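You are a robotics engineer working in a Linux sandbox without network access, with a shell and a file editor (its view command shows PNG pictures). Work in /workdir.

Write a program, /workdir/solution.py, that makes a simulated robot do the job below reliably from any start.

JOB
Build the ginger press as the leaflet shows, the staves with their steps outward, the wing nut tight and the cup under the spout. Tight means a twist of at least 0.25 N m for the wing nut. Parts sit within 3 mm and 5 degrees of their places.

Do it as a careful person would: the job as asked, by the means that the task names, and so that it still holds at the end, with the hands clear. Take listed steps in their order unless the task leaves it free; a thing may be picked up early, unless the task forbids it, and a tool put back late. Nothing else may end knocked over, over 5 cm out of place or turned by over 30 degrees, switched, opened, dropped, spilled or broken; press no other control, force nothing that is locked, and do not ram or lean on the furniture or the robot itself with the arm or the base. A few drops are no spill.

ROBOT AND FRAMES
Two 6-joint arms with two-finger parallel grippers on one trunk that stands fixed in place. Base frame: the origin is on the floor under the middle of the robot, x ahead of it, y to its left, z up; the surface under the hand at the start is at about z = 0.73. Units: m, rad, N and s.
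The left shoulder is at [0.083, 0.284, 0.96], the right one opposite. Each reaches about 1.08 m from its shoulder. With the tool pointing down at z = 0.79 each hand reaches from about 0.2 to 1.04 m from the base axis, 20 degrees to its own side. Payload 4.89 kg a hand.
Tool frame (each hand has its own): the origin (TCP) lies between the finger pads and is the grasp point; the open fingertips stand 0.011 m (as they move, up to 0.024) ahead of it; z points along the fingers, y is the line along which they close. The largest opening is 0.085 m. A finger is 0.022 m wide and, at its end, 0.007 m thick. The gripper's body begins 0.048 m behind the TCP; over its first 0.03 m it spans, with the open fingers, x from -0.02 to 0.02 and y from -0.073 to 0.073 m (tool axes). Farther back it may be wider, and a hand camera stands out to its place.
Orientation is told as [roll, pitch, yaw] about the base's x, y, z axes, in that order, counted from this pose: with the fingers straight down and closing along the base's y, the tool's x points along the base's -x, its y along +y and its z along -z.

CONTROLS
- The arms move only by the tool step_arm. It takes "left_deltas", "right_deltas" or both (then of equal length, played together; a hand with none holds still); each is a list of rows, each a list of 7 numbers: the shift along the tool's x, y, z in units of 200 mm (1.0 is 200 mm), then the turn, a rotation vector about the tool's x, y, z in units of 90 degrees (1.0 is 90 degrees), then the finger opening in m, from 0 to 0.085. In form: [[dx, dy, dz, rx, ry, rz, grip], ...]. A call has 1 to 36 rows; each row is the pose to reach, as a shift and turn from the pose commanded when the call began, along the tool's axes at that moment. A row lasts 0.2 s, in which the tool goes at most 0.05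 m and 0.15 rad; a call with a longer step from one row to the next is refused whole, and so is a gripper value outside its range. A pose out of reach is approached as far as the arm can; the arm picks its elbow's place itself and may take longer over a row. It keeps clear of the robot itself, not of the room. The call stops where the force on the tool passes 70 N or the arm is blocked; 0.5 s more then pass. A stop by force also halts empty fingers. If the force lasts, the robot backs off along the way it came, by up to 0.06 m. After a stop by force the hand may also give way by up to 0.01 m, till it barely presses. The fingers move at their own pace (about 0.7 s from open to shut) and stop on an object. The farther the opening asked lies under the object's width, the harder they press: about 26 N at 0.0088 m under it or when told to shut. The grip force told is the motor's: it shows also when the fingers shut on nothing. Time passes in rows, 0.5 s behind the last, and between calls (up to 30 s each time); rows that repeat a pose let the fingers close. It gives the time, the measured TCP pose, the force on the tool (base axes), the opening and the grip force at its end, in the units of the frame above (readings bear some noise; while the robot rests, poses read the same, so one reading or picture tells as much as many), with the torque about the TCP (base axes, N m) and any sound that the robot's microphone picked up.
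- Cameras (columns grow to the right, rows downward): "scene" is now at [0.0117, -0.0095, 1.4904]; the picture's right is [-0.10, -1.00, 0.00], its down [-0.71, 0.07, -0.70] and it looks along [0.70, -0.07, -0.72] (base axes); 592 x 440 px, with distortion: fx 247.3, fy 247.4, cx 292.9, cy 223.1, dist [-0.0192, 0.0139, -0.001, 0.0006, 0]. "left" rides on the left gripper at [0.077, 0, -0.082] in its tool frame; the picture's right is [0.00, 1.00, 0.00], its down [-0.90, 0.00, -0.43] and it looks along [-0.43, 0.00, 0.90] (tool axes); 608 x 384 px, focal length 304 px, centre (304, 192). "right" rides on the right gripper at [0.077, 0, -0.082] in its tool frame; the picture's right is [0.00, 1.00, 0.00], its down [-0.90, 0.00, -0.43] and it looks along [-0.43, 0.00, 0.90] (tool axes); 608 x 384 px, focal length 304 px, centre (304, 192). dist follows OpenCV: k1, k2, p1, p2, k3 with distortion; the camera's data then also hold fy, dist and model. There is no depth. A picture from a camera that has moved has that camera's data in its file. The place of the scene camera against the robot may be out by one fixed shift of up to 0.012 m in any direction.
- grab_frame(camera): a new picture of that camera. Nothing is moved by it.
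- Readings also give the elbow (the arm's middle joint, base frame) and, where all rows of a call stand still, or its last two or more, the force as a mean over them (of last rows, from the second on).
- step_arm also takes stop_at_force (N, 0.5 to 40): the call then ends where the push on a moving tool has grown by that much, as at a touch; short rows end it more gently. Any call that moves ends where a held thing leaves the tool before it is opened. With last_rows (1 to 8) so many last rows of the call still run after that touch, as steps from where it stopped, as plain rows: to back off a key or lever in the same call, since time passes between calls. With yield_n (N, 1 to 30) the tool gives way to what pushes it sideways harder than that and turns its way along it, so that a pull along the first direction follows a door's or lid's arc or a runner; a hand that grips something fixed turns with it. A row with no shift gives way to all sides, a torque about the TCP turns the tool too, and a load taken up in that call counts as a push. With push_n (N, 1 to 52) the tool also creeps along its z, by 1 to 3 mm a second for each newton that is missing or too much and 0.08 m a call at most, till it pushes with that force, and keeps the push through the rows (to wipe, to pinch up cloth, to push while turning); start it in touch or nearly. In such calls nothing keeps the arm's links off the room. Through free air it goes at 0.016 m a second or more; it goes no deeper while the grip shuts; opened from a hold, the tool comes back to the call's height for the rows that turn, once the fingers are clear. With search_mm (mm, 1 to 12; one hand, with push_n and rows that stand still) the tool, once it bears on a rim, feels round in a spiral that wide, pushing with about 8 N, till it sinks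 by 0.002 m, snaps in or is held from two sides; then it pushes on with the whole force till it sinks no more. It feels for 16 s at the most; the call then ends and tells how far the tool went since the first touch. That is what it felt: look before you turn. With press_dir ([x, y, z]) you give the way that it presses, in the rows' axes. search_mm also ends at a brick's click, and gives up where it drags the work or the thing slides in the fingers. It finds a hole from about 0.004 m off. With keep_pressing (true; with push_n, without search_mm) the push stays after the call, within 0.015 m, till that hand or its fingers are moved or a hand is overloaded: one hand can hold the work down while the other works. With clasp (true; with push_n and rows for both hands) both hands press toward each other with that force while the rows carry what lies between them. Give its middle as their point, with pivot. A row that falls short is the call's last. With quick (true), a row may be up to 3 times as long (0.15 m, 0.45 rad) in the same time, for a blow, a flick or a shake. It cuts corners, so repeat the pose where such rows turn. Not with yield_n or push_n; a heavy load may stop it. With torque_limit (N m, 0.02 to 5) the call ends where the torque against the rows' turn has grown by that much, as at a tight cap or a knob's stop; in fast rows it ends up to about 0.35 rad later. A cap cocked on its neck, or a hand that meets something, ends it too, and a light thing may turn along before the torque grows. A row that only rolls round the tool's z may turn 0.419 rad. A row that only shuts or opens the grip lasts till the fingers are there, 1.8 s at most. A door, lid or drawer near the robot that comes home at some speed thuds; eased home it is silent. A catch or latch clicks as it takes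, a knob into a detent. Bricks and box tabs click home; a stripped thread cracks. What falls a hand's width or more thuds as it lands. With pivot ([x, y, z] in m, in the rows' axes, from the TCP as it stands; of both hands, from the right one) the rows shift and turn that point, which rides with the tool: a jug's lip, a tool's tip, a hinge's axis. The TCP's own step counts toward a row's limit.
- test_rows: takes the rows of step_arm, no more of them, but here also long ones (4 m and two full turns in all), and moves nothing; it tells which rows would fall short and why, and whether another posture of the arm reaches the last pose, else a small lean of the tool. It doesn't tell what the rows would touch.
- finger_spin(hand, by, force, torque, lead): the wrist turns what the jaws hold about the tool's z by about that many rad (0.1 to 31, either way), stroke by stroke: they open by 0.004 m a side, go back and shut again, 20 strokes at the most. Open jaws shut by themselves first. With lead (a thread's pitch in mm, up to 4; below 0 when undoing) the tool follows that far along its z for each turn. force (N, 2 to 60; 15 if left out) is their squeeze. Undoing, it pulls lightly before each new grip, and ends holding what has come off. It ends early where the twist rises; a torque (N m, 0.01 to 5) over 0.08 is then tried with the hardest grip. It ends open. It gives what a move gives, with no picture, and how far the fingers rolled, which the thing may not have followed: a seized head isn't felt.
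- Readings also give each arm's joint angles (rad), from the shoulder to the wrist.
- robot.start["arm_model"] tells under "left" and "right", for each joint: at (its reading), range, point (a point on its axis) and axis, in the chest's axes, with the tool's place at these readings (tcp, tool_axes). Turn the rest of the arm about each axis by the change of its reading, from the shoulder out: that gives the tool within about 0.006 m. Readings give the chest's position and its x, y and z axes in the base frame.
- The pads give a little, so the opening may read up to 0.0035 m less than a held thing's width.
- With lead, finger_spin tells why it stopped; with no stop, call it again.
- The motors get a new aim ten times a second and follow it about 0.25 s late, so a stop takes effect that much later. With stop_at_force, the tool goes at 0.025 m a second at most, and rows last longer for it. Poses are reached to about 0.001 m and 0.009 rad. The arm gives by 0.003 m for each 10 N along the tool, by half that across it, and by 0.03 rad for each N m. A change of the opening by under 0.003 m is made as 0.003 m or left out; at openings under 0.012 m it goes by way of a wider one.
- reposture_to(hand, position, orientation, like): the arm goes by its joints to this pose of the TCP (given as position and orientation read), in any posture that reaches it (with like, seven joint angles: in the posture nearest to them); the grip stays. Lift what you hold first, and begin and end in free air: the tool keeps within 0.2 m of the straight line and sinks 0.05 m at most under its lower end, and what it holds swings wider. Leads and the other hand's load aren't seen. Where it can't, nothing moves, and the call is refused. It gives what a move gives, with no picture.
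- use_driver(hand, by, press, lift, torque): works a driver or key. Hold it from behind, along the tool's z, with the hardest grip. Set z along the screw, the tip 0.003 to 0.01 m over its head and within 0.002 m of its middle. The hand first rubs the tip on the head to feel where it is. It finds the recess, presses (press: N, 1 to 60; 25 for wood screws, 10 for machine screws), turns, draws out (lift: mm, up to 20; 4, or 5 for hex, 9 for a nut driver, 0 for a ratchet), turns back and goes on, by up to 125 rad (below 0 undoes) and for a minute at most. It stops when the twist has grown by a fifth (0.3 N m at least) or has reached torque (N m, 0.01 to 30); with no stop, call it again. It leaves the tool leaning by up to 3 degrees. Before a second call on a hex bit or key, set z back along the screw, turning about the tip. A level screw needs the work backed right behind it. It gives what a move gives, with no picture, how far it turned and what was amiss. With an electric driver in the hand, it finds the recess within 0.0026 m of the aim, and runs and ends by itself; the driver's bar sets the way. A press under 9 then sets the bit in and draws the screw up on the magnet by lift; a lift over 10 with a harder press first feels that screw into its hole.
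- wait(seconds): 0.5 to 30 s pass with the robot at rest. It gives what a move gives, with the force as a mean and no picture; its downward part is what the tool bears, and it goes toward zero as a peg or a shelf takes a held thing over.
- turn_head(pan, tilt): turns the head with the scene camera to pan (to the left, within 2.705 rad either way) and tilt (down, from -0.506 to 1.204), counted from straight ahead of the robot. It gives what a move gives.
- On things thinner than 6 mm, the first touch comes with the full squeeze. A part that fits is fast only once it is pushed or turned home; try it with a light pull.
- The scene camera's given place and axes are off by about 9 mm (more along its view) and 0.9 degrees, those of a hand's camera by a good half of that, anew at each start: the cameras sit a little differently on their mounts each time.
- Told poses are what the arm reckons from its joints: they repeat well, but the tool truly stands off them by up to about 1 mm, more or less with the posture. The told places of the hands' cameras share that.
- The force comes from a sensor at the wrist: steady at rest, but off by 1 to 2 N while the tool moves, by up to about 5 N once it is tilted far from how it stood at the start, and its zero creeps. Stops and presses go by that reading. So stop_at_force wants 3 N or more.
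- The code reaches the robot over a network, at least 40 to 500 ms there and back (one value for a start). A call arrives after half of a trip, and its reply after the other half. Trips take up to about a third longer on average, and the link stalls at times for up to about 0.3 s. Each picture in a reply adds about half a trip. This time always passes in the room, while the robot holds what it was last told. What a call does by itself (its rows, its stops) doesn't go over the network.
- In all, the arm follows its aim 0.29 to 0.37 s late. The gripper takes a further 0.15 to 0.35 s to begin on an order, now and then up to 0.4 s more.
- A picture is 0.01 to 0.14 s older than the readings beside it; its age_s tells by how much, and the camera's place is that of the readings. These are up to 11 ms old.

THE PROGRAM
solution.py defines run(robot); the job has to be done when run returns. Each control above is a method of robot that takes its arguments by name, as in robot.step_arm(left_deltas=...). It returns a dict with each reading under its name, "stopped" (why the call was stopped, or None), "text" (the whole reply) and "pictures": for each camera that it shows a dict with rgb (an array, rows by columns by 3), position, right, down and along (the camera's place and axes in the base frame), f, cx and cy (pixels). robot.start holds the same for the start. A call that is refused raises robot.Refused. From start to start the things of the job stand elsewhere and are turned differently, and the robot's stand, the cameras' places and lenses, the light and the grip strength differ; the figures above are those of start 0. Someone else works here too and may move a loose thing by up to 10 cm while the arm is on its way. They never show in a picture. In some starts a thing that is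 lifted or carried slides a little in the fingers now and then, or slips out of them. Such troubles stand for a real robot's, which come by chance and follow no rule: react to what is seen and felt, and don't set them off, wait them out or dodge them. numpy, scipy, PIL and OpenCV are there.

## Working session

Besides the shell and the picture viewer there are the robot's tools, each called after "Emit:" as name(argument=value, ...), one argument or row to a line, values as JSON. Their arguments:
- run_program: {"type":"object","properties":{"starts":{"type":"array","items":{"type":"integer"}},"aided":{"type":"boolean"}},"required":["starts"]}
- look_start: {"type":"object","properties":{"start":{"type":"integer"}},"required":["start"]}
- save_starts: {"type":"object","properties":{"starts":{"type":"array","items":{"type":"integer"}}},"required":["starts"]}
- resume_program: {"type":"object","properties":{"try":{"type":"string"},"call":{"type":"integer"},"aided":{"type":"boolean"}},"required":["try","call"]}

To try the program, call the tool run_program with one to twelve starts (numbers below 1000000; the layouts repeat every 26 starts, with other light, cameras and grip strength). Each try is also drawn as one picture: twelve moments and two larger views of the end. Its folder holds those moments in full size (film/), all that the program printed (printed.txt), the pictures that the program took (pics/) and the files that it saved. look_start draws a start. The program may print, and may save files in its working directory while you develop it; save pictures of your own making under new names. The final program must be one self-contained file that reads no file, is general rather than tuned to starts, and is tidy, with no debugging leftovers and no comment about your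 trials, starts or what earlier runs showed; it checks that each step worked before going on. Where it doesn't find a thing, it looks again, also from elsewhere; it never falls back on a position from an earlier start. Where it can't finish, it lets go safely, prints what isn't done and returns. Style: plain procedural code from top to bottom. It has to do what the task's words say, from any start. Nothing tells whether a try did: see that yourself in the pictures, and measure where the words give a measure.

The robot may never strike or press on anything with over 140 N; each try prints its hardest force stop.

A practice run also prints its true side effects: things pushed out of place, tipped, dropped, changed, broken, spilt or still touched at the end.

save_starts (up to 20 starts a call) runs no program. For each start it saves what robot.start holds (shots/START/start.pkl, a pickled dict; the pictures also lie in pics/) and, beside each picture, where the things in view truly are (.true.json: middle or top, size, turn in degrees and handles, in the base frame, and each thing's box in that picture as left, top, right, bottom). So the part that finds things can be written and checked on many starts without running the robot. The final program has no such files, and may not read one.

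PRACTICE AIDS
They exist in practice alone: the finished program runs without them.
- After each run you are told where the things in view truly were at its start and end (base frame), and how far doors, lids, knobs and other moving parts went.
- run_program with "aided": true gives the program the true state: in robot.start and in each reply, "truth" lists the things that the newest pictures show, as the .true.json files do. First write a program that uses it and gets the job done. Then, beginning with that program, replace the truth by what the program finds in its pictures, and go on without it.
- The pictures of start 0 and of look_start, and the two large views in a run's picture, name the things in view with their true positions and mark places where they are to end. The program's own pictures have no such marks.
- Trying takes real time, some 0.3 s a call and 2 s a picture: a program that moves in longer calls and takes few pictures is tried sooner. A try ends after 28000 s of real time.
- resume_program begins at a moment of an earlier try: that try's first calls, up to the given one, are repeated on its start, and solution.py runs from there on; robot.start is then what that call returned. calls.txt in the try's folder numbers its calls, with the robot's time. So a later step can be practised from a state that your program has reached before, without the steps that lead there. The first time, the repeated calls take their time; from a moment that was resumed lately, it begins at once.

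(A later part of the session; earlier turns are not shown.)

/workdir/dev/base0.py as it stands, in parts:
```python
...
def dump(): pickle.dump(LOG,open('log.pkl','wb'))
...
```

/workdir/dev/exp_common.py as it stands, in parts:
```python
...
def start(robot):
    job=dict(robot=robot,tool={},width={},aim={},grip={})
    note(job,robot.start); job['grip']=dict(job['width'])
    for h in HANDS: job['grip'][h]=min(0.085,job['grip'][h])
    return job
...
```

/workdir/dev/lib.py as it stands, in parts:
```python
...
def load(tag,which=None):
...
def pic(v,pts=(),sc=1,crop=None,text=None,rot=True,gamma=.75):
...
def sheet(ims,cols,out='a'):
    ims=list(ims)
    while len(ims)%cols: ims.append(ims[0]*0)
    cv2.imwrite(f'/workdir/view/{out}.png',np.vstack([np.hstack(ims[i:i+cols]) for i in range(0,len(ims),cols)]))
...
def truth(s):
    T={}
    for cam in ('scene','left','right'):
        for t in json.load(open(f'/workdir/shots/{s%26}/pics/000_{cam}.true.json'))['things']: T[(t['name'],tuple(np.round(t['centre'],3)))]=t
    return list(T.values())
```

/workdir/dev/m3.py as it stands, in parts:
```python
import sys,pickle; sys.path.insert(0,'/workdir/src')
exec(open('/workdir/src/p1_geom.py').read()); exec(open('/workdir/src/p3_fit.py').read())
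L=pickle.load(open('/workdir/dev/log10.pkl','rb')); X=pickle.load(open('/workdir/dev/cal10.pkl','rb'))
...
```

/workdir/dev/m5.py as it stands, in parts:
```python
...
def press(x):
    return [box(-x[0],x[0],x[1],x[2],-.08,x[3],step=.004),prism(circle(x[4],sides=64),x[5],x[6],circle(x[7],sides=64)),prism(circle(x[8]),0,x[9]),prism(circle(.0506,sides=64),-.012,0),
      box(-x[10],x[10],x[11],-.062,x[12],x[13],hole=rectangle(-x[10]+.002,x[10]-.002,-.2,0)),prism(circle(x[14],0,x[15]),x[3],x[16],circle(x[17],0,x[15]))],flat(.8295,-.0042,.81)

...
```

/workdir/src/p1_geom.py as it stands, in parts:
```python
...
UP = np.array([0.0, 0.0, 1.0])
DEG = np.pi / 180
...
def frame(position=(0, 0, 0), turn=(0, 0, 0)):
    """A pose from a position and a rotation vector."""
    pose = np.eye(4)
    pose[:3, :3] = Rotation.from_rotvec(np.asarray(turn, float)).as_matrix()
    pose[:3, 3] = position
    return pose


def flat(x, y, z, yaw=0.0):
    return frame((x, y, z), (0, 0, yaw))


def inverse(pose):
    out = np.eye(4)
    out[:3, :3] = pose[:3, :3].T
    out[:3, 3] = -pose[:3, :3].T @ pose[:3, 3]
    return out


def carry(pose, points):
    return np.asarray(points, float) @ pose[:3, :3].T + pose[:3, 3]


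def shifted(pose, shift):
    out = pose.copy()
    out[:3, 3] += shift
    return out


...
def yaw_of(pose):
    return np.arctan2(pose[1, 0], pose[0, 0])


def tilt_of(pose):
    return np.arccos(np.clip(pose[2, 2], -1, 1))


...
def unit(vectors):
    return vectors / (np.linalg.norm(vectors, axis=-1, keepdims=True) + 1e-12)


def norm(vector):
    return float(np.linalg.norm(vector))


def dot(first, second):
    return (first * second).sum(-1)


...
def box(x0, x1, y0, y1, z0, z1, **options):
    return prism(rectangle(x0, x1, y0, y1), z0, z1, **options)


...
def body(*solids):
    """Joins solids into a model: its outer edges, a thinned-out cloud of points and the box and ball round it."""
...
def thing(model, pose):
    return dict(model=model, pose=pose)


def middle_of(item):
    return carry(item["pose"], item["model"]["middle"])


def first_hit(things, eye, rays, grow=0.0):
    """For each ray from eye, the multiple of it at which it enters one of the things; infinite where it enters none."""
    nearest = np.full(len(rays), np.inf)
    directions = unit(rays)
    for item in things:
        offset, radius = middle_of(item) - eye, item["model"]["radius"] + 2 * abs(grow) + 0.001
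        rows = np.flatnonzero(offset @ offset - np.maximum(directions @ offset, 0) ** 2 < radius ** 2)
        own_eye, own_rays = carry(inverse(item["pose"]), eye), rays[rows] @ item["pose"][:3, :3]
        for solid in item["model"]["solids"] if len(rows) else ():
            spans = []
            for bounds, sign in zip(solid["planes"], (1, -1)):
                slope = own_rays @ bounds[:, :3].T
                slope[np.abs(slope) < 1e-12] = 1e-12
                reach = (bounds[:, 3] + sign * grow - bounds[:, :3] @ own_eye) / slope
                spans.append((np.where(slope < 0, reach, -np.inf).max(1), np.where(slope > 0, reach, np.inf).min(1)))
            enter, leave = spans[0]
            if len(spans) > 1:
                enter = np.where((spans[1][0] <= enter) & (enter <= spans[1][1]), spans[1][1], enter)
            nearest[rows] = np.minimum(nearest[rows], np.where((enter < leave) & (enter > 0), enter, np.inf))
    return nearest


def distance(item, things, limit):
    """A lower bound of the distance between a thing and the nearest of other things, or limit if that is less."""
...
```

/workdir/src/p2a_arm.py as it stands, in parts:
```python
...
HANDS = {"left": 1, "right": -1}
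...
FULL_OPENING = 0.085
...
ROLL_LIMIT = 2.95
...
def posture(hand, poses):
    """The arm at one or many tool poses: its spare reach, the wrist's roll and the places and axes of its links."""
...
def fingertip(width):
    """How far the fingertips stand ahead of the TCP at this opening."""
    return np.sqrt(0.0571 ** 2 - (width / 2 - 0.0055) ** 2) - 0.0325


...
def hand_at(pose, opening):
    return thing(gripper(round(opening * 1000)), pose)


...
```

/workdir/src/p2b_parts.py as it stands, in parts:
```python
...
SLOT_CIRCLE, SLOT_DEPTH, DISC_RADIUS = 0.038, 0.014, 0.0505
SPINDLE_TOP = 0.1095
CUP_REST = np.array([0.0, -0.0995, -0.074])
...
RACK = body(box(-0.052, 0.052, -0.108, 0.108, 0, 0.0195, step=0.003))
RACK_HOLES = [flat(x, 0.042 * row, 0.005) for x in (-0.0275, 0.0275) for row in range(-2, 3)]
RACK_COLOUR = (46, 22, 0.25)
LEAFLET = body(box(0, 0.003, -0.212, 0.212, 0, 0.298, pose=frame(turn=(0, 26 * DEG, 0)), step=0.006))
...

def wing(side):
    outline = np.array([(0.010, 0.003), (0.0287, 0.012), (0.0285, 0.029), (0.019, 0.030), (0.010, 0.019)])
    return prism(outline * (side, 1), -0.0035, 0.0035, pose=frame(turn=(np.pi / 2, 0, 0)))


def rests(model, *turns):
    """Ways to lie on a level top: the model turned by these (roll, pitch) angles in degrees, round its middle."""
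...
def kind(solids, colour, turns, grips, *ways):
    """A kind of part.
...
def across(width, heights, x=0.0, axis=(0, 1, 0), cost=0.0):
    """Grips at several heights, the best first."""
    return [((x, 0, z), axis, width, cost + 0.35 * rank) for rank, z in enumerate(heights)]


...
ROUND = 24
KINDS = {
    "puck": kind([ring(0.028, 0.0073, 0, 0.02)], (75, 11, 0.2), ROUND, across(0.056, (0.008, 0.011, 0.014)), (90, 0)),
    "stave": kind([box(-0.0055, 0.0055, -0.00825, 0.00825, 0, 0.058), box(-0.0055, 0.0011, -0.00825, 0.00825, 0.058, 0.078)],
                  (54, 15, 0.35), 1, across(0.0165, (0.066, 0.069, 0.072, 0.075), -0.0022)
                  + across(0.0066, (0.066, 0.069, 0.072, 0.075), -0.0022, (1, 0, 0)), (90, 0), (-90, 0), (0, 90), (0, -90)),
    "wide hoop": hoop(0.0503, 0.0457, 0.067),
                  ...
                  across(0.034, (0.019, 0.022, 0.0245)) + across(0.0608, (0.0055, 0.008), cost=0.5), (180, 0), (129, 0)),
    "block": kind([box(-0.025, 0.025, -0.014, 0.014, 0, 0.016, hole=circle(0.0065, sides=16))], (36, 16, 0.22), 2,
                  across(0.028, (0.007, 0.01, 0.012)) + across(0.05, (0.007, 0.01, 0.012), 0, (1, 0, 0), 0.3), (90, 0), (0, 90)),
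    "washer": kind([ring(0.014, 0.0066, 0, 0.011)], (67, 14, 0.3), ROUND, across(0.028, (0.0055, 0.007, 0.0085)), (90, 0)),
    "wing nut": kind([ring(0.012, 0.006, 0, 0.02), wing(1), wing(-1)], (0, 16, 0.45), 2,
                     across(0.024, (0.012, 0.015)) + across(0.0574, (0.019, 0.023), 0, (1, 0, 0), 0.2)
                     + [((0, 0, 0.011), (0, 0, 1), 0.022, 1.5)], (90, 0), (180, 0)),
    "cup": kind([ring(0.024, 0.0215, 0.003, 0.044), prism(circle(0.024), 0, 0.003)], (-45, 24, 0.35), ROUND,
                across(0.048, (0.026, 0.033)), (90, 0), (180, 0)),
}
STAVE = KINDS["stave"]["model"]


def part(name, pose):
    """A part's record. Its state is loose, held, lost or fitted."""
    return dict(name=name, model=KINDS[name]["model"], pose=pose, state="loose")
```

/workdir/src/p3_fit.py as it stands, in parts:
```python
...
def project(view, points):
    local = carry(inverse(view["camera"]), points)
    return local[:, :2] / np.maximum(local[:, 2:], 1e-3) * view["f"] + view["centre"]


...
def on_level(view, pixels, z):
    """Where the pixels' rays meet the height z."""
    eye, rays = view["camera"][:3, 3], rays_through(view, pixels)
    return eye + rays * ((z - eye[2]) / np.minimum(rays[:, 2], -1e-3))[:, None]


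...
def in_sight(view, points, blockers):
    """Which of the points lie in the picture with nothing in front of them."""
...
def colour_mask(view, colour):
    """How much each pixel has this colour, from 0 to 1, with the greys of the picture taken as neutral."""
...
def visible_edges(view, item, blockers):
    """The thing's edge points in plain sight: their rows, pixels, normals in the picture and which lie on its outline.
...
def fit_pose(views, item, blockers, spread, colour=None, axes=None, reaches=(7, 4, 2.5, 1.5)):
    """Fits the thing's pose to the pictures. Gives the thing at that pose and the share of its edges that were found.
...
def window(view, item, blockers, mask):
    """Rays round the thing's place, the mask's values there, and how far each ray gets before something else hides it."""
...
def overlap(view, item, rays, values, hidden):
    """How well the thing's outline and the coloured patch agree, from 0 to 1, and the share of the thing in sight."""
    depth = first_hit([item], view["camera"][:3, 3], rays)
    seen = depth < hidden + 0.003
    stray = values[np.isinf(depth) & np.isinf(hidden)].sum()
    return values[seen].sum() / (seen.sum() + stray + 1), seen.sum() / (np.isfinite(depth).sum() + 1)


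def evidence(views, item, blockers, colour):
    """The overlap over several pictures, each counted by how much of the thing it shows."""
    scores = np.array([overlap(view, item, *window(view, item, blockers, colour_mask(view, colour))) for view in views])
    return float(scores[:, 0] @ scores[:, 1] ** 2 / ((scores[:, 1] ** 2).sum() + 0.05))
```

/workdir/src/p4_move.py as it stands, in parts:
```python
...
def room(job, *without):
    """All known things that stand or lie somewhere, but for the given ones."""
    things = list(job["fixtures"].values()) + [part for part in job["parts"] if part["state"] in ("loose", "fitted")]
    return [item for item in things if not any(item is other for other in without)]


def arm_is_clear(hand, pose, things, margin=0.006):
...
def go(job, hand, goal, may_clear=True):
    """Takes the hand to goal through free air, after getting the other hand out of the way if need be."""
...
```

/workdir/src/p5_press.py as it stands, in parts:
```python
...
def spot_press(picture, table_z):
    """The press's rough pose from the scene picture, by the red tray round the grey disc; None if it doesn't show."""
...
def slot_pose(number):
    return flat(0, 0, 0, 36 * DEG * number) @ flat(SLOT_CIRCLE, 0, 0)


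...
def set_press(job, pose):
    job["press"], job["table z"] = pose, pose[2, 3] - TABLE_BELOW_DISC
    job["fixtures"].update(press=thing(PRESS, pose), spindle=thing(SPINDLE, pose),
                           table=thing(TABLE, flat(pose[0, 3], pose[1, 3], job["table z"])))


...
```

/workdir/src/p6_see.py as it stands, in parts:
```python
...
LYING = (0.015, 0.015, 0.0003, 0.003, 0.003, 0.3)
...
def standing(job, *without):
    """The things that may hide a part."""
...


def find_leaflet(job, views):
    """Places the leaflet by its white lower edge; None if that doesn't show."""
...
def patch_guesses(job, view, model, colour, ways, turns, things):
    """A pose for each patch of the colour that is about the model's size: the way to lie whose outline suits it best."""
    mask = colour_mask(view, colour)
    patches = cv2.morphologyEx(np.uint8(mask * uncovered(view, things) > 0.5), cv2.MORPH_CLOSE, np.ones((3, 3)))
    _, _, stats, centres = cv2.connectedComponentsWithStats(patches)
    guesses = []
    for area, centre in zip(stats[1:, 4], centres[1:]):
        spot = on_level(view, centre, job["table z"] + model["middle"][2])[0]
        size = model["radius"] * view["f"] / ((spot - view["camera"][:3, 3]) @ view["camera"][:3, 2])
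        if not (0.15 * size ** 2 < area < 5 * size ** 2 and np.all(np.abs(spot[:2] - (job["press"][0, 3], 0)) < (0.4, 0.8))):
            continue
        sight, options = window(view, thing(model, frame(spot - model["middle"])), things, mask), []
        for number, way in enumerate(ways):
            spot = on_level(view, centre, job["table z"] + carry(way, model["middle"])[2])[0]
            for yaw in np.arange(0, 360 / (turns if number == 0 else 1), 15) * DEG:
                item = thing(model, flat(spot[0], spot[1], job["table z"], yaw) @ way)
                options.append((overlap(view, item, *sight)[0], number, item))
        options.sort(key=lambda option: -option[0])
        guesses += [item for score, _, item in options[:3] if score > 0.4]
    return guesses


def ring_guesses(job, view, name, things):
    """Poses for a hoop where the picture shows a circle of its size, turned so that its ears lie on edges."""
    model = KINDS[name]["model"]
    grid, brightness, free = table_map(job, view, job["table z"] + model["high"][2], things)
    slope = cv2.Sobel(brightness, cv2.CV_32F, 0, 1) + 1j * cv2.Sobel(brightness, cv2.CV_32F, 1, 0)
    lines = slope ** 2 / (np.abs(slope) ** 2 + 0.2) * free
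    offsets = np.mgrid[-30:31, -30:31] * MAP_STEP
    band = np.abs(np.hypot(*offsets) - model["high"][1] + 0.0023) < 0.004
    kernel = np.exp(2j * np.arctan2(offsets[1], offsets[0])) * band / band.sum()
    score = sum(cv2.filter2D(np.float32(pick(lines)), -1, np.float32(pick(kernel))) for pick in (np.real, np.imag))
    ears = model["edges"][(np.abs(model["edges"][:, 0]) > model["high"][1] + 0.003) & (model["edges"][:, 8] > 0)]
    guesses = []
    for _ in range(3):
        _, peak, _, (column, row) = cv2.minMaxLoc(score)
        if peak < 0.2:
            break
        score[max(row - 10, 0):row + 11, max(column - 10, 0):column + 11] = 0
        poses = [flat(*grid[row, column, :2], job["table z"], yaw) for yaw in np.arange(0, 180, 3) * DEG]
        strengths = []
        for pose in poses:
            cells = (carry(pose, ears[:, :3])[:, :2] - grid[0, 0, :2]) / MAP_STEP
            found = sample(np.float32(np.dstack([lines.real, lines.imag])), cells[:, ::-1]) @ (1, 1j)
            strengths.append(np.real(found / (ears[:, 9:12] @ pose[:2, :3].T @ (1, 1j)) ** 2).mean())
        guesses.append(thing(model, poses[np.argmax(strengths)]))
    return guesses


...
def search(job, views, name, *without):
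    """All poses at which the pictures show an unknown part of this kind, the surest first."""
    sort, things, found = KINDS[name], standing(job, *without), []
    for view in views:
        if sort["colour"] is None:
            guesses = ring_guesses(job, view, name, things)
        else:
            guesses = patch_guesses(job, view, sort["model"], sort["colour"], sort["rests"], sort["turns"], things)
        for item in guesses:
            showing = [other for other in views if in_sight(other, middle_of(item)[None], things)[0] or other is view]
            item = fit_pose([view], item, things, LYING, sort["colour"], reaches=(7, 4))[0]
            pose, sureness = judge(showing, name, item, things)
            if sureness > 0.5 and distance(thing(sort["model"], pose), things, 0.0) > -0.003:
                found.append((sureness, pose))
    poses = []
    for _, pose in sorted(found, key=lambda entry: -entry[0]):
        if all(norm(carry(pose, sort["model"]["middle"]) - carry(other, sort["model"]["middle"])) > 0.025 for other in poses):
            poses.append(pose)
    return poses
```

```bash
cd /workdir; cat > dev/t6.py <<'E'
exec(open('/workdir/dev/lib.py').read())
for tag in sys.argv[1:]:
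  vs=load(tag,['survey']); job=dict(parts=[],fixtures={}); set_press(job,vs[-1]['press']); print(tag)
  t=time.time(); L=find_leaflet(job,vs); print(L[:3,3],yaw_of(L)/DEG,time.time()-t); job['fixtures']['leaflet']=thing(LEAFLET,L)
  for name in KINDS:
    if name=='stave': continue
    t=time.time(); P=search(job,vs,name); print('  ',name,[(carry(p,KINDS[name]['model']['middle']).round(4).tolist(),round(yaw_of(p)/DEG),round(tilt_of(p)/DEG)) for p in P],round(time.time()-t,1))
    job['parts']+=[part(name,p) for p in P]
sheet([pic(v,[visible_edges(v,p,[])[1] for p in job['parts']+[job['fixtures']['leaflet']]],sc=.75) for v in vs],4)
E
python dev/t6.py 011_start0 011_start3; python - <<'E'
exec(open('/workdir/dev/lib.py').read())
for tag in ('011_start0','011_start3','011_start10','011_start15'):
  for v in load(tag,['survey'])[4:]:
    colour_mask(v,(0,1,1)); m=(v['hue']<-15)&(v['hue']>-100)&(v['saturation']>.3)
    if m.sum()>200: print(tag,v['n'],m.sum(),np.percentile(v['hue'][m],[5,25,50,75,95]).round(),np.percentile(v['saturation'][m],[5,50,95]).round(2), np.median(v['rgb'][m],0))
E
```

```text
011_start0
[1.03480142 0.12       0.73000061] 0.0 1.1564133167266846
   puck [([0.9073, -0.3528, 0.7396], 5, 0), ([0.6369, -0.0296, 0.7397], -3, 0)] 2.6
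   wide hoop [([0.8258, 0.2849, 0.7373], 98, 0)] 2.6
   narrow hoop [([0.9792, 0.4866, 0.7363], 22, 0)] 2.5
   plate [([0.8744, -0.1958, 0.7438], -7, 0)] 2.0
   block [([0.9879, -0.1371, 0.7375], 56, 0)] 1.1
   washer [([0.6777, -0.1507, 0.7357], -6, 0)] 2.8
   wing nut [([0.9581, 0.0039, 0.7422], 147, 90)] 1.9
   cup [([0.6498, -0.324, 0.7522], 13, 180)] 0.7
011_start3
[1.09553527 0.034      0.72948905] 7.0 1.0764241218566895
   puck [([0.9277, -0.3955, 0.7395], -4, 0), ([0.9176, -0.2008, 0.7392], -1, 0)] 2.7
   wide hoop [([0.7219, 0.0025, 0.7376], 107, 0)] 2.7
   narrow hoop [([0.9715, 0.369, 0.737], 83, 0)] 2.6
   plate [([1.0113, -0.0377, 0.7442], -1, 0)] 3.3
   block [([0.8118, -0.4552, 0.7384], 115, 0)] 1.4
   washer [([0.7116, -0.3487, 0.7349], -7, 0)] 5.4
   wing nut [([0.8313, -0.327, 0.7418], 126, 90)] 2.0
   cup [] 1.0
011_start0 17 463 [-28. -28. -26. -22. -17.] [0.42 0.91 1.02] [69.  9. 37.]
011_start0 19 1090 [-32. -30. -30. -27. -21.] [0.32 0.61 1.04] [71. 19. 46.]
011_start0 20 2506 [-32. -30. -28. -24. -18.] [0.43 0.82 1.06] [48.  1. 25.]
011_start3 17 399 [-29. -28. -27. -23. -18.] [0.46 1.   1.1 ] [68.  8. 38.]
011_start3 19 1544 [-33. -33. -32. -30. -23.] [0.39 0.99 1.18] [58.  1. 38.]
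011_start3 20 1229 [-31. -29. -26. -21. -16.] [0.37 0.73 1.04] [49.  5. 28.]
011_start10 18 326 [-26. -25. -24. -21. -17.] [0.59 0.95 1.02] [62.   5.5 26. ]
011_start10 20 1386 [-32. -31. -30. -28. -21.] [0.46 0.94 1.13] [69.  4. 36.]
011_start15 18 280 [-27. -25. -24. -21. -17.] [0.4  0.89 1.03] [69. 12. 35.]
011_start15 19 1282 [-32. -30. -26. -23. -17.] [0.42 0.93 1.16] [73.5 12.  40. ]
011_start15 20 1742 [-33. -32. -31. -28. -21.] [0.37 0.91 1.13] [75.  2. 43.]
011_start15 21 1635 [-32. -31. -30. -28. -21.] [0.39 0.87 1.11] [48.  1. 26.]
```

```bash
cd /workdir; python - <<'E'
import re
p='src/p2b_parts.py'; s=open(p).read()
s=s.replace('''def wing(side):''','''def stave(**options):
    return [box(-0.0055, 0.0055, -0.00825, 0.00825, 0, 0.058, **options),
            box(-0.0055, 0.0011, -0.00825, 0.00825, 0.058, 0.078, **options)]


def wing(side):''')
s=s.replace('''kind([box(-0.0055, 0.0055, -0.00825, 0.00825, 0, 0.058), box(-0.0055, 0.0011, -0.00825, 0.00825, 0.058, 0.078)],
                  (54, 15, 0.35), 1, across(0.0165, (0.066, 0.069, 0.072, 0.075), -0.0022)''','''kind(stave(), (54, 15, 0.35), 1, across(0.0165, (0.066, 0.069, 0.072, 0.075), -0.0022)''')
s=s.replace("(-45, 24, 0.35)","(-29, 15, 0.4)").replace("(0, 16, 0.45)","(2, 14, 0.45)").replace("(36, 16, 0.22)","(38, 14, 0.22)")
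s=s.replace('STAVE = KINDS["stave"]["model"]\n','')
open(p,'w').write(s)
p='src/p6_see.py'; s=open(p).read()
s+='''

def find_rack(job, views, holes):
    """The pose of the rack that has staves in these holes, their steps along its x; None if it doesn't show."""
    model = body(*RACK["solids"], *[solid for hole in holes for solid in stave(pose=RACK_HOLES[hole], step=0.003)])
    things = [item for item in standing(job) if item["model"] is not RACK and "hole" not in item]
    found = []
    for view in views:
        for item in patch_guesses(job, view, model, RACK_COLOUR, rests(model, (0, 0)), 2, things)[:2]:
            item = fit_pose([view], item, things, LYING, RACK_COLOUR, reaches=(24, 12, 6))[0]
            showing = [other for other in views if in_sight(other, middle_of(item)[None], things)[0] or other is view]
            found.append((evidence(showing, item, things, RACK_COLOUR), item, showing))
    if not found:
        return None
    _, item, showing = max(found, key=lambda entry: entry[0])
    item = fit_pose(showing, item, things, LYING, RACK_COLOUR)[0]
    if evidence(showing, item, things, RACK_COLOUR) < 0.7:
        return None
    fits = [fit_pose(showing, thing(model, item["pose"] @ flat(0, 0, 0, yaw)), things, LYING, reaches=(2.5, 1.5))
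            for yaw in (0, np.pi)]
    print([(round(s,3), round(yaw_of(i["pose"])/DEG,1)) for i,s in fits], evidence(showing, item, things, RACK_COLOUR))
    return max(fits, key=lambda fit: fit[1])[0]["pose"]
'''
open(p,'w').write(s)
E
cat > dev/t9.py <<'E'
exec(open('/workdir/dev/lib.py').read())
for tag in sys.argv[1:]:
  vs=load(tag,['survey']); job=dict(parts=[],fixtures={}); set_press(job,vs[-1]['press']); print(tag)
  job['fixtures']['leaflet']=thing(LEAFLET,find_leaflet(job,vs))
  t=time.time(); R=find_rack(job,vs,range(10)); st=[x for x in truth(int(tag.split('start')[1])) if x['name']=='stave']
  print(R[:3,3].round(4),yaw_of(R)/DEG,np.mean([x['centre'] for x in st],0),st[0]['yaw'],time.time()-t)
  t=time.time(); P=search(job,vs,'cup');print([(carry(p,KINDS['cup']['model']['middle']).round(4).tolist(),round(tilt_of(p)/DEG)) for p in P],round(time.time()-t,1))
E
python dev/t9.py 011_start0 011_start3 011_start10 011_start15
```

```text
011_start0
[(0.602, np.float64(-6.4)), (0.505, np.float64(173.6))] 0.8670547361976524
[0.6631 0.2244 0.7306] -6.430292455336204 [0.6622 0.2247 0.774 ] -6.0 1.508244276046753
[([0.6498, -0.324, 0.7522], 180)] 0.6
011_start3
[(0.662, np.float64(13.8)), (0.527, np.float64(-166.2))] 0.9127327723463594
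[0.7731 0.2825 0.7297] 13.843050353469954 [0.7735 0.2822 0.774 ] 14.0 2.1153602600097656
[([0.7134, -0.2262, 0.7521], 180)] 1.0
011_start10
[(0.763, np.float64(-4.4)), (0.56, np.float64(175.6))] 0.9298366784361963
[0.7013 0.2586 0.7299] -4.417629530870447 [0.7015 0.258  0.774 ] -4.0 1.7544596195220947
[([0.6586, -0.4315, 0.7519], 180)] 0.5
011_start15
[(0.741, np.float64(2.9)), (0.588, np.float64(-177.1))] 0.9130121524823364
[0.6653 0.1064 0.7299] 2.8966769600354723 [0.6655 0.1055 0.774 ] 3.0 1.3530008792877197
[] 0.3
```

```bash
cd /workdir; sed -i 's/across(0.048, (0.026, 0.033)), (90, 0), (180, 0))/across(0.048, (0.026, 0.033)), (90, 0))/' src/p2b_parts.py; sed -i '/print(\[(round(s,3)/d' src/p6_see.py; cat > dev/t10.py <<'E'
exec(open('/workdir/dev/lib.py').read())
ims=[]
for tag in sys.argv[1:]:
  vs=load(tag,['survey']); job=dict(parts=[],fixtures={}); set_press(job,vs[-1]['press']); print(tag)
  name='cup'; sort=KINDS[name]; things=standing(job); n=0
  for view in vs:
    for item in patch_guesses(job, view, sort["model"], sort["colour"], sort["rests"], sort["turns"], things)[:1]:
        showing = [other for other in vs if in_sight(other, middle_of(item)[None], things)[0] or other is view]
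        item = fit_pose([view], item, things, LYING, sort["colour"], reaches=(7, 4))[0]
        it,share=fit_pose(showing,item,things,LYING,sort['colour']); print(view['n'],middle_of(it).round(4),round(tilt_of(it['pose'])/DEG),share,evidence(showing,it,things,sort['colour']))
        c=project(view,middle_of(it)[None])[0]
        ims+=[pic(view,[visible_edges(view,it,[])[1]],sc=3,crop=(*c,100,100),gamma=.5)]
sheet(ims,6)
E
python dev/t10.py 011_start0 011_start3 011_start10 011_start15
```

```text
011_start0
19 [ 0.6502 -0.3226  0.754 ] 90 0.2858210196774208 0.6002631185296576
20 [ 0.6498 -0.3241  0.7522] 0 0.48720959625252663 0.6695011034192007
011_start3
6 [ 0.7126 -0.2282  0.7537] 90 0.236110499112082 0.6142094406577702
19 [ 0.7144 -0.2233  0.7537] 90 0.2485161290485941 0.6387676569373787
20 [ 0.7135 -0.2262  0.7522] 0 0.4240843877074371 0.6680464897768741
011_start10
20 [ 0.6586 -0.4315  0.7519] 0 0.5754189944134078 0.7988397046414943
011_start15
```

View /workdir/view/a.png

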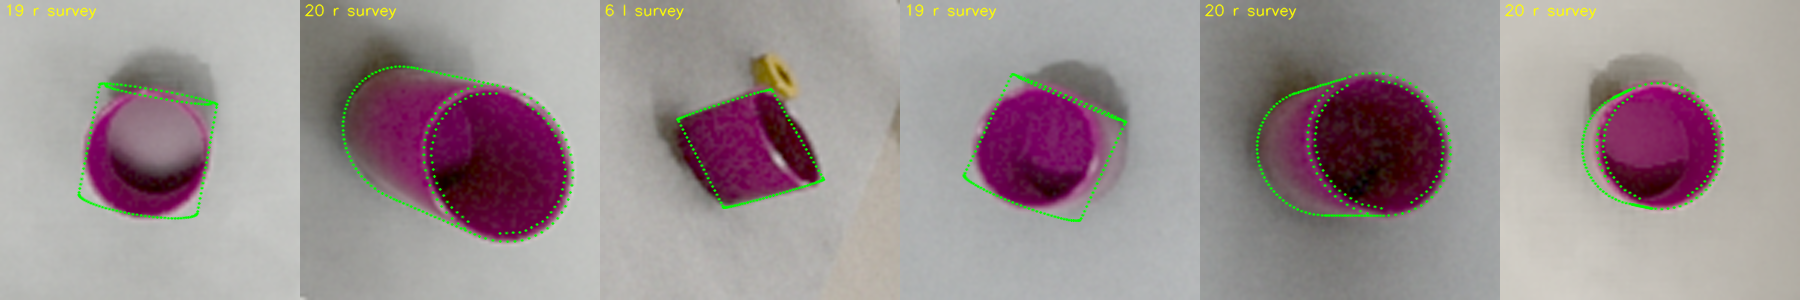

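```bash
cd /workdir; python - <<'E'
p='src/p6_see.py'; s=open(p).read()
old=s[s.index("        sight, options = window(view, thing(model, frame(spot"):s.index("def ring_guesses")]
new='''        sight = window(view, thing(model, frame(spot - model["middle"])), things, mask)
        for number, way in enumerate(ways):
            spot = on_level(view, centre, job["table z"] + carry(way, model["middle"])[2])[0]
            options = [thing(model, flat(spot[0], spot[1], job["table z"], yaw) @ way)
                       for yaw in np.arange(0, 360 / (turns if number == 0 else 1), 15) * DEG]
            scores = np.array([overlap(view, item, *sight)[0] for item in options])
            guesses += [options[k] for k in np.argsort(-scores)[:2] if scores[k] > 0.3]
    return guesses


'''
s=s.replace(old,new).replace("A pose for each patch of the colour that is about the model's size: the way to lie whose outline suits it best.","Poses for the patches of the colour that are about the model's size: for each way to lie, the turns that suit best.")
open(p,'w').write(s)
E
sed -i 's/(-29, 15, 0.4)/(-29, 16, 0.2)/' src/p2b_parts.py; sed -i 's/things)\[:1\]:/things)[:2]:/' dev/t10.py; python dev/t10.py 011_start15 011_start3;  python dev/t6.py 011_start10 011_start15
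```

```text
011_start15
011_start3
6 [ 0.7135 -0.2265  0.7522] 0 0.39836479497678356 0.7153854636671427
6 [ 0.7125 -0.2286  0.7537] 90 0.26143623212488687 0.6472334504351266
9 [ 0.6918 -0.2276  0.7536] 90 0.05314108526758981 0.2748798374039395
9 [ 0.692  -0.2277  0.7536] 90 0.0636777368941254 0.2757389294663371
19 [ 0.7134 -0.2263  0.7522] 0 0.4197348213335227 0.7163090550435443
19 [ 0.7158 -0.2258  0.7536] 90 0.2277143363231494 0.6535083592021196
20 [ 0.7134 -0.2265  0.7522] 0 0.43314039897614015 0.7164884077866468
20 [ 0.7152 -0.2254  0.7534] 90 0.22926420836410477 0.6496433184068494
011_start10
[1.03975236 0.046      0.72990598] -2.0 0.9943554401397705
   puck [([1.0241, -0.2436, 0.7395], -1, 0), ([0.6391, -0.1768, 0.7394], -1, 0), ([1.0129, -0.2198, 0.758], -114, 90)] 2.9
   wide hoop [([0.6864, 0.0552, 0.737], 85, 0)] 2.1
   narrow hoop [([0.9251, 0.1969, 0.7372], 28, 0)] 1.7
   plate [([0.9709, -0.1346, 0.7437], 1, 0)] 5.2
   block [([0.7523, -0.2391, 0.7374], 116, 0)] 3.5
   washer [([0.719, -0.3464, 0.7354], 8, 0)] 4.7
   wing nut [([1.0256, -0.3241, 0.7415], -151, 90)] 1.5
   cup [([0.6586, -0.4316, 0.7519], -3, 0)] 0.4
011_start15
[ 1.06351341 -0.184       0.72991686] 0.0 0.9111814498901367
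   puck [([0.7136, -0.3657, 0.7395], 3, 0)] 2.0
   wide hoop [([0.9252, 0.0443, 0.7367], 144, 0)] 1.2
   narrow hoop [([0.9664, 0.2292, 0.7363], 23, 0)] 1.3
   plate [([0.6219, -0.2151, 0.7438], 3, 0)] 2.5
   block [([0.807, -0.5602, 0.7381], 95, 0)] 0.9
   washer [([0.8025, -0.3126, 0.7356], 7, 0)] 2.5
   wing nut [] 0.2
   cup [] 0.3
```

View /workdir/view/a.png

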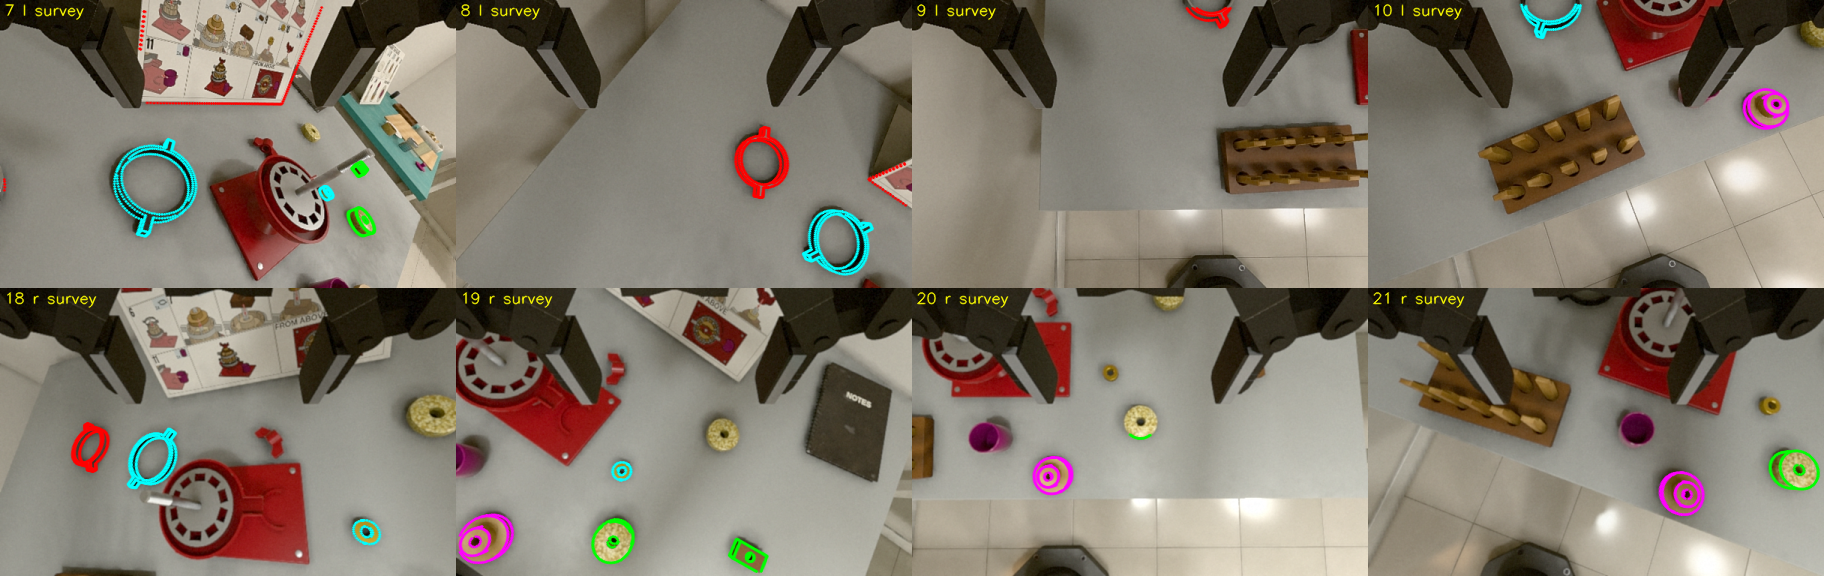

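```bash
cd /workdir; python - <<'E'
p='src/p1_geom.py'; s=open(p).read()
s=s.replace('''    """For each ray from eye, the multiple of it at which it enters one of the things; infinite where it enters none."""
    nearest = np.full(len(rays), np.inf)
    directions = unit(rays)
''','''    """For each ray from eye, the multiple of it at which it enters one of the things; infinite where it enters none.

    What lies within 0.03 m of the eye is the camera's own bracket and doesn't count.
    """
    nearest = np.full(len(rays), np.inf)
    directions = unit(rays)
    least = 0.03 / (dot(rays, directions) + 1e-12)
''').replace("(enter < leave) & (enter > 0)","(enter < leave) & (enter > least[rows])")
open(p,'w').write(s)
p='src/p6_see.py'; s=open(p).read()
s=s.replace('''    poses = []
    for _, pose in sorted(found, key=lambda entry: -entry[0]):
        if all(norm(carry(pose, sort["model"]["middle"]) - carry(other, sort["model"]["middle"])) > 0.025 for other in poses):
            poses.append(pose)
    return poses
''','''    kept = []
    for _, pose in sorted(found, key=lambda entry: -entry[0]):
        item = thing(sort["model"], pose)
        if distance(item, kept, 0.0) > -0.001 and all(norm(middle_of(item) - middle_of(other)) > 0.008 for other in kept):
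            kept.append(item)
    return [item["pose"] for item in kept]
''')
open(p,'w').write(s)
E
python dev/t6.py 011_start10 011_start15 011_start0 011_start3
```

```text
011_start10
[1.03975236 0.046      0.72990598] -2.0 1.1337480545043945
   puck [([1.0241, -0.2436, 0.7395], -1, 0), ([0.6391, -0.1768, 0.7394], -1, 0)] 3.5
   wide hoop [([0.6864, 0.0552, 0.737], 85, 0)] 2.6
   narrow hoop [([0.9251, 0.1969, 0.7372], 28, 0)] 2.4
   plate [([0.9709, -0.1346, 0.7437], 1, 0)] 5.8
   block [([0.7523, -0.2391, 0.7374], 116, 0)] 4.0
   washer [([0.719, -0.3464, 0.7354], 8, 0)] 5.3
   wing nut [([1.0256, -0.3241, 0.7415], -151, 90)] 1.8
   cup [([0.6586, -0.4316, 0.7519], -3, 0)] 0.4
011_start15
[ 1.06551341 -0.184       0.72991686] 0.0 1.0806543827056885
   puck [([0.9518, -0.4182, 0.7395], 0, 0), ([0.7131, -0.3659, 0.7393], 3, 0)] 4.6
   wide hoop [([0.9252, 0.0443, 0.7368], 144, 0)] 2.4
   narrow hoop [([0.9665, 0.2292, 0.7363], 23, 0)] 2.3
   plate [([0.6219, -0.2151, 0.7438], 3, 0)] 4.2
   block [([0.807, -0.5602, 0.7381], 95, 0)] 1.9
   washer [([0.8025, -0.3124, 0.7356], 1, 0)] 5.3
   wing nut [([0.9377, -0.1969, 0.7421], -145, 90)] 2.0
   cup [([0.6856, -0.1171, 0.752], -2, 0)] 1.0
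011_start0
[1.03480142 0.12       0.73000061] 0.0 1.1105997562408447
   puck [([0.9073, -0.3528, 0.7396], 5, 0), ([0.6369, -0.0296, 0.7397], -3, 0)] 3.5
   wide hoop [([0.8258, 0.2849, 0.7373], 98, 0)] 2.9
   narrow hoop [([0.9792, 0.4866, 0.7363], 22, 0)] 2.6
   plate [([0.8745, -0.1958, 0.7438], -7, 0)] 4.7
   block [([0.988, -0.1372, 0.7375], 56, 0)] 1.9
   washer [([0.6777, -0.1507, 0.7357], -6, 0)] 3.0
   wing nut [([0.9582, 0.0038, 0.7421], 147, 90)] 3.1
   cup [([0.6498, -0.3242, 0.7522], 10, 0)] 0.7
011_start3
[1.09553527 0.034      0.72948905] 7.0 1.065887212753296
   puck [([0.9277, -0.3955, 0.7395], -4, 0), ([0.9176, -0.2008, 0.7392], -1, 0)] 3.4
   wide hoop [([0.7219, 0.0025, 0.7376], 107, 0)] 2.9
   narrow hoop [([0.9715, 0.369, 0.737], 83, 0)] 2.6
   plate [([1.0113, -0.0377, 0.7442], -4, 0)] 6.3
   block [([0.8118, -0.4552, 0.7385], 115, 0)] 2.3
   washer [([0.7116, -0.3489, 0.7348], -3, 0)] 4.6
   wing nut [([0.8313, -0.327, 0.7418], 126, 90)] 3.0
   cup [([0.7134, -0.2265, 0.7522], 5, 0)] 1.1
```

```bash
cd /workdir
cat > src/p7_plan.py <<'E'


# ---------------------------------------------------------------- planning

HOVER = 0.05
LEAST_CLEARANCE, AMPLE_CLEARANCE = 0.0012, 0.006


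def variants(name, pose):
    """All poses in which the part looks as it does at this one."""
    turns = KINDS[name]["turns"]
    return np.array([pose @ flat(0, 0, 0, 2 * np.pi * k / turns) for k in range(turns)])


def seat(name, pose, way, entry=0.0, drops=(0.0015,), on_press=True):
    """A place for a part.

    way: offsets from it that lead there, the first in free air. entry: the height over it at which the part
    enters a narrow opening. drops: heights over it from which the part may be let go.
    """
    return dict(name=name, poses=variants(name, pose), way=[np.array(offset, float) for offset in way], entry=entry,
                drops=drops, on_press=on_press)


def press_seats(press):
    """The parts' places, in the leaflet's order."""
    def stacked(name, z):
        return seat(name, press @ flat(0, 0, z, 90 * DEG), [UP * (SPINDLE_TOP - z + 0.008)], SPINDLE_TOP - z)

    seats = [stacked("puck", 0.0), stacked("puck", 0.02)]
    seats += [seat("stave", press @ slot_pose(number) @ flat(0, 0, -SLOT_DEPTH), [UP * 0.088], SLOT_DEPTH, (0.0015, 0.006, 0.009))
              for number in (9, 0, 8, 1, 2, 7, 3, 6, 4, 5)]
    seats += [seat("wide hoop", press @ flat(0, 0, 0, 90 * DEG), [UP * 0.122, UP * 0.074], 0.044, (0.002, 0.005)),
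              seat("narrow hoop", press @ flat(0, 0, 0.044, 90 * DEG), [UP * 0.078, UP * 0.03], 0.02)]
    seats += [stacked("plate", 0.04), stacked("block", 0.0675), stacked("washer", 0.0835), stacked("wing nut", 0.0945)]
    out = -0.05 * press[:3, 1]
    return seats + [seat("cup", press @ frame(CUP_REST), [out + UP * 0.05, out + UP * 0.007, UP * 0.007])]


@lru_cache(maxsize=None)
def holds(name):
    """All ways to hold a part: the tool's poses in the part's frame, the widths between the pads and the costs."""
    rows = []
    for point, axis, width, cost in KINDS[name]["grips"]:
        for sign in (1,) if KINDS[name]["turns"] == ROUND else (1, -1):
            closing, ahead = sign * np.array(axis, float), np.array([0, 1.0, 0]) if axis[2] else -UP
            square = frame(point)
            square[:3, :3] = np.c_[np.cross(closing, ahead), closing, ahead]
            for angle in np.arange(0, 360, 15) * DEG:
                for aside in (0, 0.006, -0.006):
                    grasp = square @ frame(turn=(0, angle, 0)) @ frame((aside, 0, 0.004 - fingertip(width)))
                    rows.append((grasp, width, cost + 100 * abs(aside)))
    return [np.array(column) for column in zip(*rows)]


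def awkwardness(job, hand, tools, widths, way):
    """The cost of each tool pose for this hand; infinite where it, or the way to it, is out of the question."""
    arms = [posture(hand, tools + frame(offset) - np.eye(4)) for offset in (np.zeros(3), way)]
    spare, roll = np.minimum(*(arm["spare"] for arm in arms)), np.maximum(*(np.abs(arm["roll"]) for arm in arms))
    rise = tools[..., 2, :]
    lean = np.arccos(np.clip(-rise[..., 2], -1, 1))
    lowest = rise[..., 3] + fingertip(widths) * rise[..., 2] - 0.011 * np.abs(rise[..., 0]) - widths / 2 * np.abs(rise[..., 1])
    possible = ((spare > 0.007) & (spare < 0.5) & (roll < ROLL_LIMIT - 0.15) & (lean < 62 * DEG)
                & (np.abs(rise[..., 1]) < 0.2) & (lowest > job["table z"] + LEAST_CLEARANCE))
    return np.where(possible, (lean / (40 * DEG)) ** 2 + 25 * np.maximum(0.035 - spare, 0) + 0.1 * roll, np.inf)


def sweep(tool, opening, offsets, things, least, limit=AMPLE_CLEARANCE):
    """How near the hand comes to the things along these offsets from a pose; it stops looking once under least."""
    for first, last in zip(offsets, offsets[1:] + offsets[-1:]):
        for offset in np.linspace(first, last, int(norm(last - first) / 0.015) + 1, endpoint=False):
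            limit = distance(hand_at(shifted(tool, offset), opening), things, limit)
            if limit < least:
                return limit
    return limit


def tightness(clearance):
    return 0.003 / clearance - 0.003 / AMPLE_CLEARANCE if clearance >= LEAST_CLEARANCE else np.inf


def openings(width):
    """Openings that let a part of this width in or out, each with its cost."""
    return [(float(np.clip(width + more, 0.0125, FULL_OPENING)), cost) for more, cost in ((0.018, 0), (0.011, 0.15), (0.006, 0.4))]


def check_take(job, hand, item, tool, width):
    """The cost for the nearness of other things when the part is taken at this tool pose, and the opening to come with."""
    things, way, best = room(job, item), [np.zeros(3), UP * HOVER], (np.inf, None)
    closed = sweep(tool, width, way[:1], things, LEAST_CLEARANCE)
    if closed < LEAST_CLEARANCE or sweep(tool, width + 0.004, way[:1], [item], 0.001, 0.001) < 0.001:
        return best
    for opening, cost in openings(width)[:2] if arm_is_clear(hand, tool, things) else ():
        if cost + tightness(closed) < best[0] and sweep(tool, opening, way, [item], 0.002, 0.002) >= 0.002:
            best = min(best, (cost + tightness(sweep(tool, opening, way, things, LEAST_CLEARANCE, closed)), opening),
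                       key=lambda entry: entry[0])
    return best


def check_put(job, hand, item, place, goal, tool, width):
    """The cost for the nearness of other things when the part is put at goal; the height and the opening to let go with."""
    things, best = room(job, item), (np.inf, None)
    for drop in place["drops"]:
        way = [UP * drop] + place["way"][::-1]
        closed = sweep(tool, width, way[:1], things, LEAST_CLEARANCE)
        for opening, cost in openings(width):
            cost += 40 * drop
            if cost + tightness(closed) < best[0]:
                cost += tightness(sweep(tool, opening, way, things, LEAST_CLEARANCE, closed))
                if cost < best[0] and sweep(tool, opening, way, [thing(item["model"], goal)], 0.001, 0.001) >= 0.001:
                    best = (cost, (drop, opening))
    return best if best[1] and arm_is_clear(hand, tool, things) else (np.inf, None)


def cheapest(costs, tables, check, patience=2500):
    """The cheapest column with one row from each table. An entry's cost grows by what check tells, once it is looked at.

    Gives the total, the column and each table's row with check's details; None if nothing is possible.
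    """
    details, totals = {}, costs + sum(table.min(0) for table in tables)
    for _ in range(patience):
        column = int(totals.argmin())
        if np.isinf(totals[column]):
            break
        entries = [(number, int(table[:, column].argmin()), column) for number, table in enumerate(tables)]
        unchecked = [entry for entry in entries if entry not in details]
        if not unchecked:
            return totals[column], column, [(entry[1], details[entry]) for entry in entries]
        number, row, _ = unchecked[0]
        more, details[number, row, column] = check(number, row, column)
        tables[number][row, column] += more
        totals[column] = costs[column] + sum(table[:, column].min() for table in tables)
    return None


def plan(job, item, places, hand=None):
    """The best way for one hand to bring the part to one of the places; None if there is none.

    With a hand given, it is the way for the part as that hand holds it now.
    """
    if hand is None:
        grasps, widths, costs = holds(item["name"])
        hands = list(HANDS)
    else:
        grasps, widths, costs = inverse(item["in hand"])[None], np.array([item["width"]]), np.zeros(1)
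        hands = [hand]
    goals = [(place, pose) for place in places for pose in place["poses"]]
    starts = variants(item["name"], item["pose"])
    tools = [np.array([pose for _, pose in goals])[:, None] @ grasps] + ([starts[:, None] @ grasps] if hand is None else [])
    tables = [np.hstack([awkwardness(job, side, poses, widths, way) for side in hands])
              for poses, way in zip(tools, (places[0]["way"][0], UP * HOVER))]
    tables[0] += np.array([[place.get("cost", 0.0)] for place, _ in goals])

    def check(table, row, column):
        side, hold = hands[column // len(grasps)], column % len(grasps)
        if table == 0:
            return check_put(job, side, item, *goals[row], tools[0][row, hold], widths[hold])
        return check_take(job, side, item, tools[1][row, hold], widths[hold])

    found = cheapest(np.tile(costs, len(hands)), tables, check)
    if found is None:
        return None
    cost, column, ((row, (drop, release)), *taking) = found
    hold = column % len(grasps)
    step = dict(cost=cost, hand=hands[column // len(grasps)], place=goals[row][0], goal=goals[row][1], drop=drop, release=release)
    for row, opening in taking:
        step.update(start=starts[row], grasp=grasps[hold], width=widths[hold], opening=opening)
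    return step
E
cat > dev/t11.py <<'E'
exec(open('/workdir/dev/lib.py').read())
def world(s):
    T=truth(s); job=dict(parts=[],fixtures={})
    d=pickle.load(open(f'/workdir/shots/{s}/start.pkl','rb'))
    p=spot_press(d['pictures']['scene'],.73)
    return T,job,p
import functools
def setup(tag):
    fn=f'/workdir/dev/world_{tag}.pkl'
    job=dict(parts=[],fixtures={})
    if not os.path.exists(fn):
        vs=load(tag,['survey']); set_press(job,vs[-1]['press']); L=find_leaflet(job,vs); job['fixtures']['leaflet']=thing(LEAFLET,L)
        R=find_rack(job,vs,range(10)); job['fixtures']['rack']=thing(RACK,R); job['parts']+=[part('stave',R@h) for h in RACK_HOLES]
        for name in KINDS:
            if name!='stave': job['parts']+=[part(name,p) for p in search(job,vs,name)]
        pickle.dump((job['press'],L,R,[(p['name'],p['pose']) for p in job['parts']]),open(fn,'wb'))
    P,L,R,ps=pickle.load(open(fn,'rb')); job=dict(parts=[part(*p) for p in ps],fixtures=dict(leaflet=thing(LEAFLET,L),rack=thing(RACK,R))); set_press(job,P); return job
def describe(st):
    T0=st['start']@st['grasp']; T1=st['goal']@st['grasp']; h=st['hand']; tip=carry(st['grasp'],(0,0,fingertip(st['width'])-.004))
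    return '%s c=%.2f w=%.1f at %s lean %d/%d camup %d spare %d/%d roll %d/%d open %.1f drop %.1f rel %.1f'%(h[0],st['cost'],st['width']*1e3,(tip*1e3).round(),np.arccos(min(1,-T0[2,2]))/DEG+.5,np.arccos(min(1,-T1[2,2]))/DEG+.5,T1[2,0]>0.01,posture(h,T0)['spare']*1e3,posture(h,T1)['spare']*1e3,posture(h,T0)['roll']/DEG,posture(h,T1)['roll']/DEG,st['opening']*1e3,st['drop']*1e3,st['release']*1e3)
if __name__=='__main__':
  for tag in sys.argv[1:]:
    job=setup(tag); print(tag,job['press'][:3,3])
    for place in press_seats(job['press']):
        item=min([p for p in job['parts'] if p['name']==place['name'] and p['state']=='loose'],key=lambda p:p['pose'][0,3])
        t=time.time(); st=plan(job,item,[place]); print('%-11s'%place['name'],st and describe(st),'%.1fs'%(time.time()-t))
        item.update(pose=place['poses'][0],state='fitted')
E
python dev/t11.py 011_start3
```

```text
011_start3 [ 0.87953527 -0.00425502  0.80948905]
puck        r c=2.03 w=56.0 at [ 0.  0. 14.] lean 30/30 camup 0 spare 153/120 roll -6/-3 open 74.0 drop 1.5 rel 74.0 0.6s
puck        r c=2.06 w=56.0 at [ 0.  0. 14.] lean 30/30 camup 0 spare 174/119 roll 2/-3 open 74.0 drop 1.5 rel 74.0 0.4s
stave       l c=2.67 w=16.5 at [-2.  0. 66.] lean 30/30 camup 0 spare 375/82 roll 8/-16 open 27.5 drop 6.0 rel 34.5 0.3s
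stave       l c=4.84 w=6.6 at [-2.  0. 72.] lean 45/45 camup 0 spare 294/34 roll -97/-80 open 24.6 drop 6.0 rel 17.6 1.1s
stave       l c=3.29 w=6.6 at [-2. -5. 66.] lean 30/30 camup 0 spare 151/53 roll 118/40 open 24.6 drop 1.5 rel 12.6 0.7s
stave       l c=3.15 w=6.6 at [-2.  5. 66.] lean 30/30 camup 0 spare 263/92 roll -82/-38 open 24.6 drop 1.5 rel 12.6 0.7s
stave       l c=3.07 w=6.6 at [-2.  5. 66.] lean 30/30 camup 0 spare 249/128 roll -78/-1 open 24.6 drop 1.5 rel 12.6 0.4s
stave       l c=3.21 w=6.6 at [-2. -5. 66.] lean 30/30 camup 0 spare 150/114 roll 109/3 open 24.6 drop 1.5 rel 12.6 0.3s
stave       l c=3.16 w=6.6 at [-2.  5. 66.] lean 30/30 camup 0 spare 230/109 roll -90/36 open 24.6 drop 1.5 rel 12.6 0.7s
stave       l c=3.26 w=6.6 at [-2. -5. 66.] lean 30/30 camup 0 spare 106/128 roll 116/-34 open 24.6 drop 1.5 rel 12.6 0.9s
stave       l c=3.52 w=6.6 at [-2.  5. 66.] lean 30/30 camup 0 spare 210/40 roll -82/79 open 24.6 drop 1.5 rel 12.6 0.8s
stave       l c=3.18 w=16.5 at [-2.  0. 75.] lean 15/15 camup 1 spare 67/79 roll 17/-159 open 34.5 drop 9.0 rel 34.5 0.4s
wide hoop   r c=1.64 w=9.0 at [63.  0.  9.] lean 15/15 camup 1 spare 95/52 roll 74/-100 open 27.0 drop 2.0 rel 27.0 1.4s
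narrow hoop l c=2.53 w=9.0 at [58.  0.  9.] lean 15/15 camup 0 spare 13/40 roll 85/-78 open 27.0 drop 1.5 rel 27.0 0.3s
plate       None 4.8s
block       r c=1.30 w=50.0 at [ 0.  0. 10.] lean 15/15 camup 0 spare 234/49 roll 40/-19 open 68.0 drop 1.5 rel 68.0 0.1s
washer      r c=2.34 w=28.0 at [ 6.  0. 10.] lean 15/15 camup 0 spare 334/48 roll 2/11 open 46.0 drop 1.5 rel 46.0 0.5s
wing nut    r c=4.03 w=57.4 at [ 0.  0. 19.] lean 30/60 camup 0 spare 20/155 roll 29/-12 open 75.4 drop 1.5 rel 75.4 0.1s
cup         r c=0.46 w=48.0 at [ 0.  0. 26.] lean 15/15 camup 0 spare 312/85 roll 0/66 open 66.0 drop 1.5 rel 66.0 0.5s
```

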